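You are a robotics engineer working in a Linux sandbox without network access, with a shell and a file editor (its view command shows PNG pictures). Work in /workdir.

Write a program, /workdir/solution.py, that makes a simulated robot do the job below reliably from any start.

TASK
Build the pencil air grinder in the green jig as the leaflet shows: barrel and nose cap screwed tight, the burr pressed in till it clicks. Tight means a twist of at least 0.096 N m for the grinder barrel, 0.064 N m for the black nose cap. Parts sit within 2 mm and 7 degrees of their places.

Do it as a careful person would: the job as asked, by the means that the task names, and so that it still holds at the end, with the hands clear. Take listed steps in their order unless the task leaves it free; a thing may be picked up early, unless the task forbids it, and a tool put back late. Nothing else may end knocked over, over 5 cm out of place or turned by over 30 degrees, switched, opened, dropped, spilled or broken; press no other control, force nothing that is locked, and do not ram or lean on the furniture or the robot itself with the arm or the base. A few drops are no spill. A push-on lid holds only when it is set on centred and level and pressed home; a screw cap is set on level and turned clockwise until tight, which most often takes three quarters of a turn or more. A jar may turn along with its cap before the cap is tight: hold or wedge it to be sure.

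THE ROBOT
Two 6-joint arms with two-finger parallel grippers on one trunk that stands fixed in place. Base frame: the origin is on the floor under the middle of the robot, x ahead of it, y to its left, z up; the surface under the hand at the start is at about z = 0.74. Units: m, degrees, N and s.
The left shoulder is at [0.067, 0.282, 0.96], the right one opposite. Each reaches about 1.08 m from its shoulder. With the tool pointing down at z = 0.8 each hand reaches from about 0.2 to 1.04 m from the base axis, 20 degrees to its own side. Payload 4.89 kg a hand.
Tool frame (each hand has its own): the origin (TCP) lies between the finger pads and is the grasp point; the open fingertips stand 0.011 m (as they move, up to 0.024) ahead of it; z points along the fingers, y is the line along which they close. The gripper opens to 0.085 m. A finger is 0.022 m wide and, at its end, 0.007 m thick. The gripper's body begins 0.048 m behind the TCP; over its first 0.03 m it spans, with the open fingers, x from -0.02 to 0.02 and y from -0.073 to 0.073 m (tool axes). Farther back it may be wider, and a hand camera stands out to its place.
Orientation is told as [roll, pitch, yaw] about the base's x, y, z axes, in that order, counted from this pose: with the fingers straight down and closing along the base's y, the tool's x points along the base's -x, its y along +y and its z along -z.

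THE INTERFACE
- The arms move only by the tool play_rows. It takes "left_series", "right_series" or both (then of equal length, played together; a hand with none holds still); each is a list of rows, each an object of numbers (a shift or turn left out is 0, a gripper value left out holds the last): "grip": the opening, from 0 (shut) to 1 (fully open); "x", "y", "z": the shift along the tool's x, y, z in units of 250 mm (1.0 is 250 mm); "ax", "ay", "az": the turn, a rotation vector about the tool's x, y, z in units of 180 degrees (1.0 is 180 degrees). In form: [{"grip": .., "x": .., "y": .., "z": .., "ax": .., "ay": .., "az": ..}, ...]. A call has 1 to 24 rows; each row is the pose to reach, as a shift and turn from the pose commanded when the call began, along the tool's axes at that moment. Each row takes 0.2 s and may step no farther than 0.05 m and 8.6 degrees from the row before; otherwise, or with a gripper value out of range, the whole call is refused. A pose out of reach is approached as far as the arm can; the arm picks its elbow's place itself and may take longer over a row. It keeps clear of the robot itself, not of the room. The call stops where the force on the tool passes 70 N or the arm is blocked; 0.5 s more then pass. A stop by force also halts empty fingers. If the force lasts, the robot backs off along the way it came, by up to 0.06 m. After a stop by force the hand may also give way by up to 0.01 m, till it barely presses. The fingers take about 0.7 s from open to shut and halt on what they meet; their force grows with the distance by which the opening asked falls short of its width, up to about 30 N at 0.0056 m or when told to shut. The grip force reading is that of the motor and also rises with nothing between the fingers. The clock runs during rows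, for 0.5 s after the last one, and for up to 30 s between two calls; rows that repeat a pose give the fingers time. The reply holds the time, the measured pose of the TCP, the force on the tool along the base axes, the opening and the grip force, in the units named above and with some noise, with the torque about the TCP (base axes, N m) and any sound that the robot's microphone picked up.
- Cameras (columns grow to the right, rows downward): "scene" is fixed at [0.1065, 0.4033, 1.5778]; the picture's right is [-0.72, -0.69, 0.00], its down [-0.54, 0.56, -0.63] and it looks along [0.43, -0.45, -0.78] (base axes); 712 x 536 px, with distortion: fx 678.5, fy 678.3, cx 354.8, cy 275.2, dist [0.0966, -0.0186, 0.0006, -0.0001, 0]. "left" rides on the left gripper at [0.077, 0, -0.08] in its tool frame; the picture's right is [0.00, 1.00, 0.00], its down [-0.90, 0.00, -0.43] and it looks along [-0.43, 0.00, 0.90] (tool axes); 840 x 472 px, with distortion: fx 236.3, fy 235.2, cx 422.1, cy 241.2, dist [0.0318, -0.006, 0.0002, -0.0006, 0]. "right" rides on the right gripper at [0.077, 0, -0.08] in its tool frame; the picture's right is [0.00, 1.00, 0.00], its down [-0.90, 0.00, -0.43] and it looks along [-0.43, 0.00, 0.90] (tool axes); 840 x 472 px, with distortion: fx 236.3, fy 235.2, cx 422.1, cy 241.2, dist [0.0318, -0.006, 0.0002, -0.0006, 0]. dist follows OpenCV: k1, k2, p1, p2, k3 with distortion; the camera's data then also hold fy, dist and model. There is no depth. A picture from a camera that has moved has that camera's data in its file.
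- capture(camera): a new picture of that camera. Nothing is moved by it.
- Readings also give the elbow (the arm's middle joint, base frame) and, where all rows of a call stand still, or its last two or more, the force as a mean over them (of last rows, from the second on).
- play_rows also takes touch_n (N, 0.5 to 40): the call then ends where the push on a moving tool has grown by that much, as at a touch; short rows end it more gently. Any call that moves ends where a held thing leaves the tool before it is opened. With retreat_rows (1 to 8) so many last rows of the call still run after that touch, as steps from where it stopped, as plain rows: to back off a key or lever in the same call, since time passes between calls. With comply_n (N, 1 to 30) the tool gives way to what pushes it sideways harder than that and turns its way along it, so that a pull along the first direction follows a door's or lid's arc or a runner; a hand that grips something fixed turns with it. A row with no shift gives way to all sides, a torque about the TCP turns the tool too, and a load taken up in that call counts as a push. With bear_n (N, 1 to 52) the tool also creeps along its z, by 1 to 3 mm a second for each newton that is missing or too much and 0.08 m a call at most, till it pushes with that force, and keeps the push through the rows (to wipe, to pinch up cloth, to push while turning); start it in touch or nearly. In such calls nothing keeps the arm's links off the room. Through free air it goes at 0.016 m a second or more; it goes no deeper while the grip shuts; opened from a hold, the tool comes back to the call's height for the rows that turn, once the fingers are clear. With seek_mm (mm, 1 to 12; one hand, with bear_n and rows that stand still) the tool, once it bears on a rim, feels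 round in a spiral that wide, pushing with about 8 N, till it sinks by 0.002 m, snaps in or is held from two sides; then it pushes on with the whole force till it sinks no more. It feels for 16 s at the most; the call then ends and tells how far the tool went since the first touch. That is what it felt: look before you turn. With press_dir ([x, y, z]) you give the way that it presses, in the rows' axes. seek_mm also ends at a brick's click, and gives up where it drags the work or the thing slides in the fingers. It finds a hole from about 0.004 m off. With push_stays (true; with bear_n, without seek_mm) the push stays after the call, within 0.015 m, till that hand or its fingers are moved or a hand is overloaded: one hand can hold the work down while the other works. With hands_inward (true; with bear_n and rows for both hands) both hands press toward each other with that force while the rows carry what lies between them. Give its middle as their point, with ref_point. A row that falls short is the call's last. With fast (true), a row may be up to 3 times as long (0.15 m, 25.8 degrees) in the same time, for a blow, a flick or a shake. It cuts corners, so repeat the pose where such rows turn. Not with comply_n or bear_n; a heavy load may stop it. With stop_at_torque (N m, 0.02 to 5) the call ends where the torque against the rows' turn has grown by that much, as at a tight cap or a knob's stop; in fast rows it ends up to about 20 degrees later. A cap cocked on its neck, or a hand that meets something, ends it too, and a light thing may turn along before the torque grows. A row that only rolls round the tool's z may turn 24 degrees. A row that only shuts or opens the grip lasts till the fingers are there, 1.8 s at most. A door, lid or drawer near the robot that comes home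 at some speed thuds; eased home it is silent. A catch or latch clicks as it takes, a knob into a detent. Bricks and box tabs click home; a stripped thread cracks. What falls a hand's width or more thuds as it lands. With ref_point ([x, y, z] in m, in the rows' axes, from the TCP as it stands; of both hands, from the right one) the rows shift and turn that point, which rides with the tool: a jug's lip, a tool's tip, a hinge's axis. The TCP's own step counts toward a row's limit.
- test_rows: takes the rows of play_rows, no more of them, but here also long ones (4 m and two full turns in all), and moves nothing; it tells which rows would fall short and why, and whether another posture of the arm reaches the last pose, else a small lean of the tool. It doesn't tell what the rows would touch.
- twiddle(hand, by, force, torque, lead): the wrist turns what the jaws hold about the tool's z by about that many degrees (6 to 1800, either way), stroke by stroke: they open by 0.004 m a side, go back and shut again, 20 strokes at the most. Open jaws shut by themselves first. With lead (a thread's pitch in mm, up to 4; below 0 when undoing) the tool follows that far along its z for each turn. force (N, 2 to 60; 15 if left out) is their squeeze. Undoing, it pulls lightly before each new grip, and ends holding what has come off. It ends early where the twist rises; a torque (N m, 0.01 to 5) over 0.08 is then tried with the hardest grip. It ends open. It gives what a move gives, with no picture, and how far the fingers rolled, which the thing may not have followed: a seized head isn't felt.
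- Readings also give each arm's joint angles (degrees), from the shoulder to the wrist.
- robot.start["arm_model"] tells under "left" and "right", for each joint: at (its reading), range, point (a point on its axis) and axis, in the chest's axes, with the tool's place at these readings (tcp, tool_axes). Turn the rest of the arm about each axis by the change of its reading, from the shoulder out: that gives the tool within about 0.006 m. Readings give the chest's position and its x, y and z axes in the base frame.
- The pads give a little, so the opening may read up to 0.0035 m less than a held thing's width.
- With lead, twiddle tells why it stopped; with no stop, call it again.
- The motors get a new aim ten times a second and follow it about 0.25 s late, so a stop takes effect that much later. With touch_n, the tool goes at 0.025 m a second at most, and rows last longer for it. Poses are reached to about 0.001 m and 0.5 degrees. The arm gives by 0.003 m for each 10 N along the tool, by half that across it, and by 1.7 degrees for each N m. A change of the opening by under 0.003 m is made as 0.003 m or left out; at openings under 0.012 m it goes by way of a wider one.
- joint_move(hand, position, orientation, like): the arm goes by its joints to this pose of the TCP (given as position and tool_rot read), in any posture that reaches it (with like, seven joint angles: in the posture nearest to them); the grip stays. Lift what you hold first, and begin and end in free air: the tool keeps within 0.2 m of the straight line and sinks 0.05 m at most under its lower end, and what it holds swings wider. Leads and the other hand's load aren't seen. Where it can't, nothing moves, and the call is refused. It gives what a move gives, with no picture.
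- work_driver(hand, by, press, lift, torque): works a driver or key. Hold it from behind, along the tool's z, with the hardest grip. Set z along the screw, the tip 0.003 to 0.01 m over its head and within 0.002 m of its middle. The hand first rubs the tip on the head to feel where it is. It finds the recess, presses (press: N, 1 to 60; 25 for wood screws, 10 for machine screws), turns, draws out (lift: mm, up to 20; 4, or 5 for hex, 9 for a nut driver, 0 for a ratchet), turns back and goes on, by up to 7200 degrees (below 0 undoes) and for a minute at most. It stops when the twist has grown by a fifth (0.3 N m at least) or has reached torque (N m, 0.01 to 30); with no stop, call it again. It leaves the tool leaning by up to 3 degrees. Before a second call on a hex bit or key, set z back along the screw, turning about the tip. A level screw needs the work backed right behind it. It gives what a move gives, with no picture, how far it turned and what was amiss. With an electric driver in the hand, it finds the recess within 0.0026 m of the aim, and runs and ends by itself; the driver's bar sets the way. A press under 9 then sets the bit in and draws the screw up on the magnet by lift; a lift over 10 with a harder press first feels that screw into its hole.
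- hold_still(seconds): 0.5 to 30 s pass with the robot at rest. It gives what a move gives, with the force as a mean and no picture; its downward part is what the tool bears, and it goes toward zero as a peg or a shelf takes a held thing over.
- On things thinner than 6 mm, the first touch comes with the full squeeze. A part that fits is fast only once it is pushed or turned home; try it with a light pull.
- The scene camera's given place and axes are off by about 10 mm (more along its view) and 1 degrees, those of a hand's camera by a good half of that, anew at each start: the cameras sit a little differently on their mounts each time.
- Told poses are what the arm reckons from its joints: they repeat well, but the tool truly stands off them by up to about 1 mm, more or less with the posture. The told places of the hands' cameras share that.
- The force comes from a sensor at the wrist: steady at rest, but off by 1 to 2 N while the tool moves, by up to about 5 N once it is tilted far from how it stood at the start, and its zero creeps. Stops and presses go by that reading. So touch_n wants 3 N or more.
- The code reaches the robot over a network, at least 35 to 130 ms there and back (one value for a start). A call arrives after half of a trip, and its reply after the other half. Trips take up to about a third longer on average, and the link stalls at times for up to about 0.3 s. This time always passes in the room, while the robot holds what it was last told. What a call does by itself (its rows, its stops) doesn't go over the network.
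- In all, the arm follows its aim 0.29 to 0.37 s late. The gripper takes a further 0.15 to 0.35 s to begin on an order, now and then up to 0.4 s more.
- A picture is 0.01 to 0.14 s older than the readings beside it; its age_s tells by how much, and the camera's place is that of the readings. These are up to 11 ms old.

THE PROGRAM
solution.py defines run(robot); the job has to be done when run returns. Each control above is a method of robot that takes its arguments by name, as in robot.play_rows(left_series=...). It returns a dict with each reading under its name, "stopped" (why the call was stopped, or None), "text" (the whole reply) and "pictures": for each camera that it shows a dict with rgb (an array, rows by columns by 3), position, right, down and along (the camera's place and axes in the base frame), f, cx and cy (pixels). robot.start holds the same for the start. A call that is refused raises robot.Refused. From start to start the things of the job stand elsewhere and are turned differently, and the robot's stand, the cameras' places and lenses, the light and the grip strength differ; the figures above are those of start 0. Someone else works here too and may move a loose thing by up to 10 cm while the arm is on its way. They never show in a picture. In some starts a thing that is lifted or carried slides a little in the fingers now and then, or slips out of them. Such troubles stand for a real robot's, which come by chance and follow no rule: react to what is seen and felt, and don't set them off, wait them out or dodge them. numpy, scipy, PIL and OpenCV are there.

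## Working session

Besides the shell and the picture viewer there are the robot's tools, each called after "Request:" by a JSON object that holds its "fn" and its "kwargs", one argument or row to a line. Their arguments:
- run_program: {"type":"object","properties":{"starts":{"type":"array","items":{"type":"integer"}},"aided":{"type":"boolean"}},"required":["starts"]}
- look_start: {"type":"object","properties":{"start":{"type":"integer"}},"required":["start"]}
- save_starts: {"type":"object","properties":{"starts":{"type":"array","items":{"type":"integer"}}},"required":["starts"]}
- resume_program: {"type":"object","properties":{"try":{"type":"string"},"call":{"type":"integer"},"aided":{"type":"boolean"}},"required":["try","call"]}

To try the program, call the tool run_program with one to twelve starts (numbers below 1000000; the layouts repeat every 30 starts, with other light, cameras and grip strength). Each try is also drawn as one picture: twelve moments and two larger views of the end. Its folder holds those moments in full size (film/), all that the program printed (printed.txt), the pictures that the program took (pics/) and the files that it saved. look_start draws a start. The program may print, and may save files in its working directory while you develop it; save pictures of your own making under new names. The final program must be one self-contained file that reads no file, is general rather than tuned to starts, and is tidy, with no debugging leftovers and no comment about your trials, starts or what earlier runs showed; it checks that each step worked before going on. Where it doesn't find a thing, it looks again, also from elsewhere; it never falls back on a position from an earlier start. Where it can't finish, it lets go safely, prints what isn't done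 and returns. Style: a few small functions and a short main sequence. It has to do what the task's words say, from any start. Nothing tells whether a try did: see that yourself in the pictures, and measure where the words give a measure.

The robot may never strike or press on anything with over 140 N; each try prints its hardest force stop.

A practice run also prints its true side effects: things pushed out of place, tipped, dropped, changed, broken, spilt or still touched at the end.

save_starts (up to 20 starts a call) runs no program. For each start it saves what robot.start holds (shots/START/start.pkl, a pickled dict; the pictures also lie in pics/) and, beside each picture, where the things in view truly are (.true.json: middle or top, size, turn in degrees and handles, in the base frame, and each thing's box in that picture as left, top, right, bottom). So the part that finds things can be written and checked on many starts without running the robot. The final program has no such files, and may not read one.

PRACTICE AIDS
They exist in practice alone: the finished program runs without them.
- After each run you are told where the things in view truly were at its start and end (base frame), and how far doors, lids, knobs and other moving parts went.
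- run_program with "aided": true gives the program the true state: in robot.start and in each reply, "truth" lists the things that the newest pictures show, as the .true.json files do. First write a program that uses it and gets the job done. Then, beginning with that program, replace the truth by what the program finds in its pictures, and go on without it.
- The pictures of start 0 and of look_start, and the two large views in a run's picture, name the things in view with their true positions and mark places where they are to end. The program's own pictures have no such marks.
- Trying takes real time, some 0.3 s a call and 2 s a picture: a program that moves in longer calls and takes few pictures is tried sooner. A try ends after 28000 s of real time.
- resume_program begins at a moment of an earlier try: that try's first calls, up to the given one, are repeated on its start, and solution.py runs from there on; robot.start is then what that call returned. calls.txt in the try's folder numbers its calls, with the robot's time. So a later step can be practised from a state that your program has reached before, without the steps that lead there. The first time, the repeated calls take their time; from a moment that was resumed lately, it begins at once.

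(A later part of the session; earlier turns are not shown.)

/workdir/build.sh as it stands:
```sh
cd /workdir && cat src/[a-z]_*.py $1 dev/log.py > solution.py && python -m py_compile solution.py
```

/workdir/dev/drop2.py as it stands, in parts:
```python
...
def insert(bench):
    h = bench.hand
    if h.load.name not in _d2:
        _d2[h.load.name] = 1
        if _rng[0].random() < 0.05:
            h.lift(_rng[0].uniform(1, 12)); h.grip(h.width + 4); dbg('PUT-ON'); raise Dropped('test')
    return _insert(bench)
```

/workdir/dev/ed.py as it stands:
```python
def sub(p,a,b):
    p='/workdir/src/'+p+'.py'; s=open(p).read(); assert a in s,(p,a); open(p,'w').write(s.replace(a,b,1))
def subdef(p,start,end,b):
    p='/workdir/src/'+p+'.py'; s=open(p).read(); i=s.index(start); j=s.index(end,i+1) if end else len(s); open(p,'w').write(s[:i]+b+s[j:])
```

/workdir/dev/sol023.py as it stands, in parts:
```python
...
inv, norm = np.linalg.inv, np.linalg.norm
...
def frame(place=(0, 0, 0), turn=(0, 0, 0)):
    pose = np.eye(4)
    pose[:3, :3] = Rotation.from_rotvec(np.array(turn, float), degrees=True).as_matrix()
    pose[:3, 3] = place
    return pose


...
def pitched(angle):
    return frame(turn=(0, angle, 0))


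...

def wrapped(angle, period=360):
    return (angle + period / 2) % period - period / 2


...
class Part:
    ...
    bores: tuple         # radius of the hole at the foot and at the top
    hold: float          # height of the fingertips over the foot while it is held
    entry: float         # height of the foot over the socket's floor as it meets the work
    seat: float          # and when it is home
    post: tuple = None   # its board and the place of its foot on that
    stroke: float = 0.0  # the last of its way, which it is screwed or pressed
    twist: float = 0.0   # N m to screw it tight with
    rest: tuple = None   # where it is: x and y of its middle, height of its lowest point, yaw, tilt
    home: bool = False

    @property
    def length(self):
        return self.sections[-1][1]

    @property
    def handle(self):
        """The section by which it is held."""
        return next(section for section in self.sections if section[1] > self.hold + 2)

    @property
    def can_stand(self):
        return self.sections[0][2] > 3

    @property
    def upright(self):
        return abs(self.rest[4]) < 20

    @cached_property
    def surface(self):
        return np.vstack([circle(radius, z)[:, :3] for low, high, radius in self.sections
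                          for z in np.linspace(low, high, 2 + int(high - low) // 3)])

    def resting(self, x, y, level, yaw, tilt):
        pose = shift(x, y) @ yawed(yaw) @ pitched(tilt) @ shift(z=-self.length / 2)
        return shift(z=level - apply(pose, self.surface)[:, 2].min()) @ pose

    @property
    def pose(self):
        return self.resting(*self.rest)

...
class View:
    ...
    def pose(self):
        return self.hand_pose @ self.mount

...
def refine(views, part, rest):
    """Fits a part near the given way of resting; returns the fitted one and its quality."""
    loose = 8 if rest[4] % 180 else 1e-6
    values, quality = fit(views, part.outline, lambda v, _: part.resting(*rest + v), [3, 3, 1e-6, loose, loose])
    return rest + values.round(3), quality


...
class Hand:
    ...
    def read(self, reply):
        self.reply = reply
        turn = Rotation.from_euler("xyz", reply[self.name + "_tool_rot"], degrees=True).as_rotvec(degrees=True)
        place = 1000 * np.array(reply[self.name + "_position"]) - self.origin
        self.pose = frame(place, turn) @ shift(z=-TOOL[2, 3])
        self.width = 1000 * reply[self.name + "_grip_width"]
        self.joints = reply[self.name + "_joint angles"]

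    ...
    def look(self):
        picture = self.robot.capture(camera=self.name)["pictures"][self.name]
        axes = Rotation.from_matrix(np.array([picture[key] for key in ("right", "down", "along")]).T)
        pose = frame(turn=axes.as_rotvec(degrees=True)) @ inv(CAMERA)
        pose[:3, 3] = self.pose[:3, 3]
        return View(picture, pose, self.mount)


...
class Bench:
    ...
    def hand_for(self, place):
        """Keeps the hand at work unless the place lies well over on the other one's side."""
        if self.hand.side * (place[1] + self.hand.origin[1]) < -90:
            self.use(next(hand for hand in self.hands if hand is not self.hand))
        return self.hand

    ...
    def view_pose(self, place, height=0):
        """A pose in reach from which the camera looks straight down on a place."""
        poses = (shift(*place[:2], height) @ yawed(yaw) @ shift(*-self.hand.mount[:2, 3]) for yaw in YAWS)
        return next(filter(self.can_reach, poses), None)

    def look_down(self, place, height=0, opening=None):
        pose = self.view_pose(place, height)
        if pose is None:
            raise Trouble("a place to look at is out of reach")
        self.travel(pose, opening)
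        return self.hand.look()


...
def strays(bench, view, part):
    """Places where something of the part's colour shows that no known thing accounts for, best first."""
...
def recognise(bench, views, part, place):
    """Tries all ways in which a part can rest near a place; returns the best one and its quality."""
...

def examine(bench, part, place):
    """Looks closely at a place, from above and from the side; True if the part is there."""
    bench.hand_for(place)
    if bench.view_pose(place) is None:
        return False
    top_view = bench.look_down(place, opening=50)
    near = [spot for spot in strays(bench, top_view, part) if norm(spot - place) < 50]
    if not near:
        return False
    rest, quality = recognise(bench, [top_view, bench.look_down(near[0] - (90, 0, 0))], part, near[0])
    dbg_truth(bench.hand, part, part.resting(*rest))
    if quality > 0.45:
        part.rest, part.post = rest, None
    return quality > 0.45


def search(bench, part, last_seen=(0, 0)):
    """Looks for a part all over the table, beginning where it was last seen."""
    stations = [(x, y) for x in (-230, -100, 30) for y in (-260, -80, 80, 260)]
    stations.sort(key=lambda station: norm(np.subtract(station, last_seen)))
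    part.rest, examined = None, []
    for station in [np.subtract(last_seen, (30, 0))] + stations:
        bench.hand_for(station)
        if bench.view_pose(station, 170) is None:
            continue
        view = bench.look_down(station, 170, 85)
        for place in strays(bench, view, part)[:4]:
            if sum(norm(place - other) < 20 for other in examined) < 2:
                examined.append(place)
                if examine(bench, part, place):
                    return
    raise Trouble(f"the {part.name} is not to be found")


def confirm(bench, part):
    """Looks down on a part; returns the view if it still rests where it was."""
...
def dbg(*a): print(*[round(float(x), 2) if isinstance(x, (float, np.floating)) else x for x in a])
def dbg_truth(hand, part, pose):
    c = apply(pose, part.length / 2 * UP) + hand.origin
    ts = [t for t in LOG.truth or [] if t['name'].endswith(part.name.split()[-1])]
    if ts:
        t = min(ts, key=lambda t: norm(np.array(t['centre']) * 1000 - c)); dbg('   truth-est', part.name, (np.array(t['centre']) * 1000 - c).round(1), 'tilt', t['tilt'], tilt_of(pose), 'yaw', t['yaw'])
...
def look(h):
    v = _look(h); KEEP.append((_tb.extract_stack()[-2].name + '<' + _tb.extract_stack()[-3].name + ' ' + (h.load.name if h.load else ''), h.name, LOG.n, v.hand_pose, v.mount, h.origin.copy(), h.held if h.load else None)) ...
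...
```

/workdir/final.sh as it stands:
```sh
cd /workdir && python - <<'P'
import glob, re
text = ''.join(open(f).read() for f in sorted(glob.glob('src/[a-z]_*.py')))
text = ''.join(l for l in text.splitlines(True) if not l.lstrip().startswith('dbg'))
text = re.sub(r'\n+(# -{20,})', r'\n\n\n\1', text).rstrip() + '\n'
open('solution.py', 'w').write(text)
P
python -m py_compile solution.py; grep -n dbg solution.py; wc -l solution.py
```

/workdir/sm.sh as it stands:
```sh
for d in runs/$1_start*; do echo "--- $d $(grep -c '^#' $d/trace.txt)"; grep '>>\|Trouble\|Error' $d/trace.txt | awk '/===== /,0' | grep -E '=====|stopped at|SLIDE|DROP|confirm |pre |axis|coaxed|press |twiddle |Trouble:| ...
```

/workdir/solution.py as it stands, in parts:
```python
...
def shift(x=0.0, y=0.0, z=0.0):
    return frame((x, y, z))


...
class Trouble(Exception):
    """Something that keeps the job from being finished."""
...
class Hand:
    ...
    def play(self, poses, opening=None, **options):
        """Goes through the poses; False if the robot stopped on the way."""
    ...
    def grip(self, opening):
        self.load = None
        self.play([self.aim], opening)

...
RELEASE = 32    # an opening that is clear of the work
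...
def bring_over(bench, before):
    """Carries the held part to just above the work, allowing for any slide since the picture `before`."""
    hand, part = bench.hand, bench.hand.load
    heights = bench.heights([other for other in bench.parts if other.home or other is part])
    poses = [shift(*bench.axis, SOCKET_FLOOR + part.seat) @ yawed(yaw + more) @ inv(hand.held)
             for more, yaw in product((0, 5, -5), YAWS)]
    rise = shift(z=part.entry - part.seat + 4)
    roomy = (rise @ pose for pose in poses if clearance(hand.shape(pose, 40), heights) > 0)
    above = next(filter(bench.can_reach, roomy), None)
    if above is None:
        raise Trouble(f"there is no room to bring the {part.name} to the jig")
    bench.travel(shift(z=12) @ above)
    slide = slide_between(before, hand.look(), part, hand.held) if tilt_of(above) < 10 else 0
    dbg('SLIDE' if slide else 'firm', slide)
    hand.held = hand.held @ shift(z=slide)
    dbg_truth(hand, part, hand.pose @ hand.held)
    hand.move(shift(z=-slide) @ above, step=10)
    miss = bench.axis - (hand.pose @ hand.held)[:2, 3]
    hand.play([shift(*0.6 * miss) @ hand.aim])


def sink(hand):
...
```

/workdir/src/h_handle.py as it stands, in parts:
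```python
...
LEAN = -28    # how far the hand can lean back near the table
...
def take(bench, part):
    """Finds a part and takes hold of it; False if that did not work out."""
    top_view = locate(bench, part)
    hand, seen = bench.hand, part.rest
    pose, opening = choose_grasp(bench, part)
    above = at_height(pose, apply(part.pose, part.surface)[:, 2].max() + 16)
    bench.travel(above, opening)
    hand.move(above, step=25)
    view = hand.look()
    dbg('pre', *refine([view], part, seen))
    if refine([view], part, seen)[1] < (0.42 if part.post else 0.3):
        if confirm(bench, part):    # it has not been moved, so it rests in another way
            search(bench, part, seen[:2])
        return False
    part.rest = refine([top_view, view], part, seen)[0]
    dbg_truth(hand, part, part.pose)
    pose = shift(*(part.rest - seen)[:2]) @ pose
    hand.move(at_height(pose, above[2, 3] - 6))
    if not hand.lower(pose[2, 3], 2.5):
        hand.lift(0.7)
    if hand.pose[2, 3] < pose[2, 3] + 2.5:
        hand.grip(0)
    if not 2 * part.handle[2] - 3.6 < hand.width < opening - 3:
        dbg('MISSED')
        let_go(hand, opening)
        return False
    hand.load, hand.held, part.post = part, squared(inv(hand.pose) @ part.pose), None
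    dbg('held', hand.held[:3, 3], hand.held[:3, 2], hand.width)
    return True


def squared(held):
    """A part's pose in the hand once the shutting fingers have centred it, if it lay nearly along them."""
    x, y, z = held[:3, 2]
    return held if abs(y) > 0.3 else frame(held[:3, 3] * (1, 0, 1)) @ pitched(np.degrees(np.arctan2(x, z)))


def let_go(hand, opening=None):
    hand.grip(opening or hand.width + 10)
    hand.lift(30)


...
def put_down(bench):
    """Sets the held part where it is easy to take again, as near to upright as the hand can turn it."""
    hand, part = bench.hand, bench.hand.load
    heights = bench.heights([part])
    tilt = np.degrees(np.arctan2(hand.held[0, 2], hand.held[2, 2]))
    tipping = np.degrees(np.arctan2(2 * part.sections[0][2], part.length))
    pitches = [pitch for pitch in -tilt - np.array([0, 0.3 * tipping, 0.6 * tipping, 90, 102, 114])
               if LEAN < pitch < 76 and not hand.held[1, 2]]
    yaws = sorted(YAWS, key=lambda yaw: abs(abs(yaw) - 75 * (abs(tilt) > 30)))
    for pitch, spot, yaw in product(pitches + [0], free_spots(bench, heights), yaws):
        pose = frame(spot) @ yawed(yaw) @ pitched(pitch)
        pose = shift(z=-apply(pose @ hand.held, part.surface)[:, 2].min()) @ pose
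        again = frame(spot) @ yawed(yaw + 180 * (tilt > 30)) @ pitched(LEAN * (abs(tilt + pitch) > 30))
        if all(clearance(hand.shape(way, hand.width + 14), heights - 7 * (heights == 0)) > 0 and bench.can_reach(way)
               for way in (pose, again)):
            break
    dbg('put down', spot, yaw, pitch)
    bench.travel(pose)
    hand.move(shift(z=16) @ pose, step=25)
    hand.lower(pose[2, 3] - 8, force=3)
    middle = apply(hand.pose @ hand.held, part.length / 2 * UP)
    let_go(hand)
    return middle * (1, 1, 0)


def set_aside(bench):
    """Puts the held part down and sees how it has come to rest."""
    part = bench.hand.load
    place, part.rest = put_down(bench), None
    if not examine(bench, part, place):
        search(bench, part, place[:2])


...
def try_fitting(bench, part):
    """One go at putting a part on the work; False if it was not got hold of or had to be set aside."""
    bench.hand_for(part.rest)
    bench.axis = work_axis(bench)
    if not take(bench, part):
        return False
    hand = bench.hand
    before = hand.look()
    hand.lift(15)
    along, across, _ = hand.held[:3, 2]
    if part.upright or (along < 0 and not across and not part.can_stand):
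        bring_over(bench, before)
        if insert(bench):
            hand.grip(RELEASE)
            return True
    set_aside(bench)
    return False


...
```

View /workdir/pics/a.png

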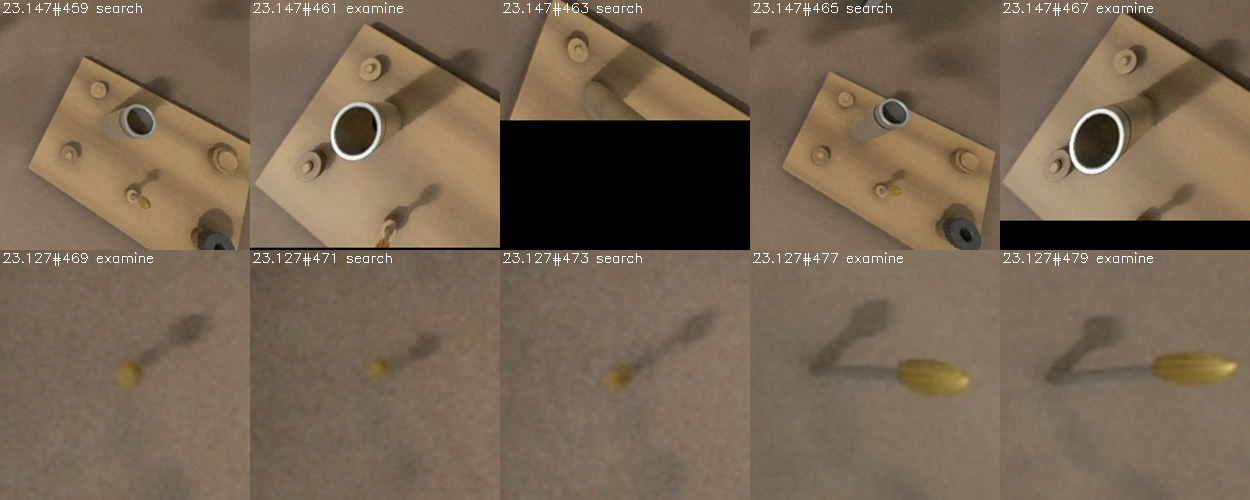

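```bash
cd /workdir && cat dev/ed.py dev/t9.py; cp -r src dev/src023; python - <<'E'
exec(open('/workdir/dev/ed.py').read())
subdef('g_find','def examine(','def search(','''def examine(bench, part, place, expected=False):
    """Looks closely at a place, from above and from the side; True if the part is there."""
    bench.hand_for(place)
    for _ in range(3):
        if bench.view_pose(place) is None:
            return False
        top_view = bench.look_down(place, opening=50)
        near = [spot for spot in strays(bench, top_view, part) if norm(spot - place) < 50 + part.length / 2]
        if not near and not expected:
            return False
        spot = max(near, key=lambda spot: norm(spot - place) < 50, default=place)
        if norm(spot - place) < 30:
            break
        place = (place + 2 * spot) / 3    # the top of a tall thing seems farther off than it is
    rest, quality = recognise(bench, [top_view, bench.look_down(spot - (90, 0, 0))], part, spot)
    dbg_truth(bench.hand, part, part.resting(*rest))
    if quality > 0.45:
        part.rest, part.post = rest, None
    return quality > 0.45


''')
sub('c_parts','''    home: bool = False
''','''    doubted: bool = False
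    home: bool = False
''')
sub('c_parts','''    @cached_property
    def surface(self):''','''    @property
    def place(self):
        return np.r_[self.rest[:2], 0]

    @cached_property
    def surface(self):''')
sub('h_handle','''    view = hand.look()
    dbg('pre', *refine([view], part, seen))
    if refine([view], part, seen)[1] < (0.42 if part.post else 0.3):
        if confirm(bench, part):    # it has not been moved, so it rests in another way
            search(bench, part, seen[:2])
        return False
    part.rest = refine([top_view, view], part, seen)[0]
''','''    view = hand.look()
    dbg('pre', *refine([view], part, seen))
    shows = refine([view], part, seen)[1] > (0.42 if part.post else 0.3)
    part.doubted = not shows and not part.doubted    # the second time, it is taken to be hidden from here
    if part.doubted:
        if confirm(bench, part):    # it has not been moved, but it may rest in another way
            examine(bench, part, part.place)
        return False
    part.rest = refine([top_view, view] if shows else [top_view], part, seen)[0]
''')
sub('h_handle','''        let_go(hand, opening)
        return False
''','''        let_go(hand, opening)
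        examine(bench, part, part.place)
        return False
''')
sub('h_handle','''    if not examine(bench, part, place):
''','''    if not examine(bench, part, place, expected=True):
''')
sub('h_handle','''    along, across, _ = hand.held[:3, 2]
    if part.upright or (along < 0 and not across and not part.can_stand):
''','''    if part.upright or (slant(hand.held) < -LEAN and not hand.held[1, 2] and not part.can_stand):
''')
sub('h_handle','''    x, y, z = held[:3, 2]
    return held if abs(y) > 0.3 else frame(held[:3, 3] * (1, 0, 1)) @ pitched(np.degrees(np.arctan2(x, z)))
''','''    return held if abs(held[1, 2]) > 0.3 else frame(held[:3, 3] * (1, 0, 1)) @ pitched(slant(held))
''')
sub('h_handle','''    tilt = np.degrees(np.arctan2(hand.held[0, 2], hand.held[2, 2]))
''','''    tilt = slant(hand.held)
''')
sub('b_geom','''def wrapped(''','''def slant(pose):
    return np.degrees(np.arctan2(pose[0, 2], pose[2, 2]))


def wrapped(''')
E
grep -n "slant" src/*
```

```text
def sub(p,a,b):
    p='/workdir/src/'+p+'.py'; s=open(p).read(); assert a in s,(p,a); open(p,'w').write(s.replace(a,b,1))
def subdef(p,start,end,b):
    p='/workdir/src/'+p+'.py'; s=open(p).read(); i=s.index(start); j=s.index(end,i+1) if end else len(s); open(p,'w').write(s[:i]+b+s[j:])
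import os; os.environ['OMP_NUM_THREADS']=os.environ['OPENBLAS_NUM_THREADS']='1'
exec(open('/workdir/dev/off.py').read())
import time
pr=dbg; dbg=lambda *a:None
def judge(o,rest):
    e=norm(apply(o.part.resting(*rest),o.part.length/2*UP)-o.true); t=tilt_of(o.part.resting(*rest))
    dt=abs(t-o.tilt) if len(o.part.sections)>1 else min(abs(t-o.tilt),abs(180-t-o.tilt))
    return e<3.5 and dt<10,e,dt
k,m=int(sys.argv[1]),int(sys.argv[2]); hard=len(sys.argv)>3; Q=[]
for i,o in enumerate(records(['recognise'])):
    if i%m!=k or o.true is None: continue
    a=judge(o,o.result[0])
    if hard and a[0] and o.result[1]>.5: continue
    t0=time.time(); rest,q=recognise(o.bench,mk(o),o.part,np.array([*o.xy,0])); b=judge(o,rest); Q.append((o.result[1],q,a[0],b[0],time.time()-t0))
    if not(a[0] and b[0]) or q<.55 or hard: pr(o.id,o.part.name,o.tilt,'| old',*a,o.result[1],'| new',*b,q,'lev',rest[2],f'{time.time()-t0:.0f}s'); sys.stdout.flush()
print(len(Q),np.mean(Q,0))
src/b_geom.py:43:def slant(pose):
src/h_handle.py:84:    return held if abs(held[1, 2]) > 0.3 else frame(held[:3, 3] * (1, 0, 1)) @ pitched(slant(held))
src/h_handle.py:103:    tilt = slant(hand.held)
src/h_handle.py:274:    if part.upright or (slant(hand.held) < -LEAN and not hand.held[1, 2] and not part.can_stand):
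```

```bash
cd /workdir && python - <<'E'
exec(open('/workdir/dev/ed.py').read())
sub('h_handle','''    """Carries the held part to just above the work, allowing for any slide since the picture `before`."""
''','''    """Carries the held part to just above the work, allowing for any slide since the picture `before`.
    False if there is no room for that, the way it is held."""
''')
sub('h_handle','''        raise Trouble(f"there is no room to bring the {part.name} to the jig")
''','''        return False
''')
sub('h_handle','''    hand.play([shift(*0.6 * miss) @ hand.aim])
''','''    hand.play([shift(*0.6 * miss) @ hand.aim])
    return True
''')
sub('h_handle','''    if part.upright or (slant(hand.held) < -LEAN and not hand.held[1, 2] and not part.can_stand):
        bring_over(bench, before)
        if insert(bench):
            hand.grip(RELEASE)
            return True
''','''    ready = part.upright or (slant(hand.held) < -LEAN and not hand.held[1, 2] and not part.can_stand)
    if ready and bring_over(bench, before) and insert(bench):
        hand.grip(RELEASE)
        return True
''')
E
sh build.sh dev/drop2.py && cp solution.py dev/sol024.py
```

```text
(no output)
```

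Request:
{"fn": "run_program", "kwargs": {
  "starts": [127,135,147,148],
  "aided": true
}}

```text
start 127: the program ran to its end; ended at 1156 s after 537 calls; force stops 0; side effects: none; picture: runs/024_start127/film.png
truly, at the start (base frame, m): inlet stem middle [0.717, -0.045, 0.75], turned 57.0 degrees; green seal middle [0.561, 0.178, 0.763], turned -63.0 degrees; ribbed throttle sleeve middle [0.64, 0.156, 0.771], turned -63.0 degrees; green seal middle [0.611, 0.08, 0.763], turned -63.0 degrees; red end plate middle [0.834, 0.115, 0.747], turned 72.0 degrees; vaned rotor middle [0.664, 0.107, 0.793], turned -63.0 degrees; brass liner middle [0.615, 0.205, 0.775], turned -63.0 degrees; blue-sealed bearing middle [0.771, -0.121, 0.765], turned -122.0 degrees; white silencer middle [0.822, -0.153, 0.768], turned -122.0 degrees; grinder barrel middle [0.763, -0.246, 0.797], turned -122.0 degrees; black nose cap middle [0.712, -0.214, 0.769], turned -122.0 degrees; golden burr middle [0.742, -0.167, 0.772], turned -122.0 degrees; left parts board middle [0.613, 0.142, 0.752], turned -63.0 degrees; right parts board middle [0.767, -0.184, 0.752], turned -122.0 degrees
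truly, at the end (base frame, m): inlet stem middle [0.748, 0.025, 0.788], turned -34.0 degrees; green seal middle [0.748, 0.025, 0.787], turned -70.0 degrees; ribbed throttle sleeve middle [0.748, 0.025, 0.799], turned -53.0 degrees; green seal middle [0.748, 0.025, 0.811], turned -70.0 degrees; vaned rotor middle [0.748, 0.025, 0.861], turned -95.0 degrees; grinder barrel middle [0.748, 0.025, 0.85], turned -134.0 degrees; black nose cap middle [0.748, 0.025, 0.889], turned -109.0 degrees; golden burr middle [0.748, 0.025, 0.909], turned 32.0 degrees; left parts board middle [0.613, 0.142, 0.752], turned -63.0 degrees
real 1613 cpu 68

start 135: the program ran to its end; ended at 1038 s after 472 calls; force stops 0; side effects: none; picture: runs/024_start135/film.png
truly, at the start (base frame, m): inlet stem middle [0.747, 0.128, 0.754], turned -91.0 degrees; green seal middle [0.679, 0.283, 0.763], turned -82.0 degrees; ribbed throttle sleeve middle [0.746, 0.237, 0.771], turned -82.0 degrees; green seal middle [0.694, 0.174, 0.763], turned -82.0 degrees; red end plate middle [0.812, 0.343, 0.747], turned 137.0 degrees; vaned rotor middle [0.754, 0.182, 0.793], turned -82.0 degrees; brass liner middle [0.739, 0.291, 0.775], turned -82.0 degrees; blue-sealed bearing middle [0.701, -0.124, 0.765], turned -101.0 degrees; white silencer middle [0.76, -0.136, 0.768], turned -101.0 degrees; grinder barrel middle [0.739, -0.244, 0.797], turned -101.0 degrees; black nose cap middle [0.68, -0.232, 0.769], turned -101.0 degrees; golden burr middle [0.691, -0.178, 0.772], turned -101.0 degrees; right parts board middle [0.72, -0.184, 0.752], turned -101.0 degrees; left parts board middle [0.716, 0.233, 0.752], turned -82.0 degrees; leaflet middle [0.951, -0.06, 0.873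], turned -99.0 degrees
truly, at the end (base frame, m): inlet stem middle [0.748, 0.025, 0.788], turned 28.0 degrees; ribbed throttle sleeve middle [0.748, 0.025, 0.799], turned -56.0 degrees; green seal middle [0.748, 0.025, 0.811], turned -78.0 degrees; red end plate middle [0.748, 0.026, 0.822], turned 133.0 degrees; vaned rotor middle [0.748, 0.026, 0.861], turned -72.0 degrees; brass liner middle [0.748, 0.025, 0.843], turned -85.0 degrees; blue-sealed bearing middle [0.748, 0.025, 0.861], turned -105.0 degrees; white silencer middle [0.748, 0.025, 0.872], turned -111.0 degrees; grinder barrel middle [0.748, 0.025, 0.85], turned -105.0 degrees; black nose cap middle [0.748, 0.025, 0.889], turned -101.0 degrees; golden burr middle [0.748, 0.026, 0.909], turned -128.0 degrees; left parts board middle [0.716, 0.233, 0.752], turned -82.0 degrees
real 1494 cpu 57

start 147: the program ran to its end; ended at 1343 s after 618 calls; force stops 0; side effects: none; picture: runs/024_start147/film.png
truly, at the start (base frame, m): inlet stem middle [0.841, -0.027, 0.75], turned -94.0 degrees; green seal middle [0.624, 0.188, 0.763], turned -71.0 degrees; ribbed throttle sleeve middle [0.699, 0.155, 0.771], turned -71.0 degrees; green seal middle [0.66, 0.084, 0.763], turned -71.0 degrees; red end plate middle [0.822, 0.16, 0.747], turned 153.0 degrees; vaned rotor middle [0.716, 0.103, 0.793], turned -71.0 degrees; brass liner middle [0.681, 0.207, 0.775], turned -71.0 degrees; blue-sealed bearing middle [0.677, -0.161, 0.765], turned -120.0 degrees; white silencer middle [0.729, -0.191, 0.768], turned -120.0 degrees; grinder barrel middle [0.674, -0.286, 0.797], turned -120.0 degrees; black nose cap middle [0.622, -0.256, 0.769], turned -120.0 degrees; golden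 burr middle [0.649, -0.208, 0.772], turned -120.0 degrees; right parts board middle [0.675, -0.223, 0.752], turned -120.0 degrees; left parts board middle [0.67, 0.146, 0.752], turned -71.0 degrees; leaflet middle [1.022, 0.077, 0.873], turned -95.0 degrees
truly, at the end (base frame, m): inlet stem middle [0.748, -0.025, 0.788], turned -95.0 degrees; green seal middle [0.748, -0.025, 0.787], turned 55.0 degrees; ribbed throttle sleeve middle [0.748, -0.025, 0.799], turned 4.0 degrees; green seal middle [0.748, -0.025, 0.811], turned -16.0 degrees; grinder barrel middle [0.748, -0.025, 0.85], turned -126.0 degrees; black nose cap middle [0.748, -0.025, 0.889], turned -120.0 degrees; golden burr middle [0.748, -0.025, 0.909], turned 91.0 degrees; right parts board middle [0.675, -0.223, 0.752], turned -120.0 degrees
real 1826 cpu 101

start 148: the program ran to its end; ended at 1064 s after 476 calls; force stops 0; side effects: none; picture: runs/024_start148/film.png
truly, at the start (base frame, m): inlet stem middle [0.643, -0.138, 0.772], turned -161.0 degrees; green seal middle [0.514, 0.217, 0.763], turned -126.0 degrees; ribbed throttle sleeve middle [0.531, 0.138, 0.771], turned -126.0 degrees; green seal middle [0.45, 0.128, 0.763], turned -126.0 degrees; red end plate middle [0.713, -0.084, 0.747], turned -166.0 degrees; vaned rotor middle [0.498, 0.093, 0.793], turned -126.0 degrees; brass liner middle [0.563, 0.182, 0.775], turned -126.0 degrees; blue-sealed bearing middle [0.543, -0.135, 0.765], turned -107.0 degrees; white silencer middle [0.601, -0.153, 0.768], turned -107.0 degrees; grinder barrel middle [0.569, -0.258, 0.797], turned -107.0 degrees; black nose cap middle [0.511, -0.24, 0.769], turned -107.0 degrees; golden burr middle [0.527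, -0.188, 0.772], turned -107.0 degrees; left parts board middle [0.506, 0.155, 0.752], turned -126.0 degrees; right parts board middle [0.556, -0.196, 0.752], turned -107.0 degrees; leaflet middle [0.884, -0.059, 0.873], turned -94.0 degrees
truly, at the end (base frame, m): inlet stem middle [0.598, -0.025, 0.788], turned -151.0 degrees; green seal middle [0.598, -0.025, 0.787], turned -129.0 degrees; ribbed throttle sleeve middle [0.598, -0.025, 0.799], turned -129.0 degrees; green seal middle [0.597, -0.025, 0.811], turned -129.0 degrees; vaned rotor middle [0.597, -0.025, 0.861], turned 15.0 degrees; grinder barrel middle [0.598, -0.025, 0.85], turned -109.0 degrees; black nose cap middle [0.598, -0.025, 0.889], turned 92.0 degrees; golden burr middle [0.597, -0.025, 0.909], turned -96.0 degrees; right parts board middle [0.556, -0.195, 0.752], turned -107.0 degrees; left parts board middle [0.506, 0.155, 0.752], turned -126.0 degrees
real 1531 cpu 52
```

```bash
cd /workdir && sh sm.sh 024 | cut -c1-700; sh final.sh; awk 'length>120' solution.py; cp solution.py dev/final025.py
```

```text
--- runs/024_start127 537
 | inlet: PUT R PUT R @12.1 ~6.5 @-0.1 | first: @29.2 | thrott: @33.0 | second: @53.1 | red: p0.1 c0.09 c0.07 R PUT DROPPED R PUT R PUT R @58.3 | rotor: DROPPED R @68.9 | brass: @73.1 | bearin: @101.4 | silenc: DROPPED R @109.2 | barrel: @61.4 T1030.0 T1454.0 | nose: @127.5 T1030.0 T1070.0 | burr: DROPPED R @135.2 P0.6 P-0.6
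--- runs/024_start135 472
 | inlet: PUT DROPPED R PUT R @12.4 ~6.7 @0.2 | first: @57.9 ~57.8 @57.8 ~49.3 @28.8 | thrott: @32.8 | second: DROPPED H-0.1 | red: @58.7 | rotor: DROPPED R @66.7 | brass: @72.6 | bearin: @101.3 | silenc: DROPPED R @109.5 | barrel: @61.6 T1030.0 T1448.0 | nose: @127.4 T1030.0 T1068.0 | burr: DROPPED R PUT R @133.9 P-0.1
--- runs/024_start147 618
 | inlet: PUT R PUT DROPPED R PUT DROPPED R PUT R PUT R @12.3 ~7.4 @0.3 | first: DROPPED R @64.0 @62.8 @29.2 | thrott: @57.6 ~57.5 @57.8 ~57.8 @58.1 ~54.8 @32.7 | second: @52.9 | red: @58.9 | rotor: DROPPED R @66.8 | brass: @73.0 | bearin: @101.7 | silenc: DROPPED R PUT R @109.3 | barrel: DROPPED R @61.3 T1030.0 T1467.0 | nose: @127.3 T1030.0 T1237.0 | burr: DROPPED R CRAMPED178.98 PUT R @134.4 P-0.5
--- runs/024_start148 476
 | inlet: @12.1 ~9.0 @0.0 | first: @28.8 | thrott: @32.9 | second: @52.9 | red: @58.4 | rotor: DROPPED R @67.0 | brass: @72.8 | bearin: @101.2 | silenc: DROPPED R @109.3 | barrel: @61.4 T1030.0 T1442.0 | nose: DROPPED R PUT R @127.4 T1030.0 T1097.0 | burr: DROPPED R @142.9 @142.6 @142.7 @142.7 @142.8 @142.7 @142.9 @142.9 @134.1 P0.6 P-0.5
1203 solution.py
```

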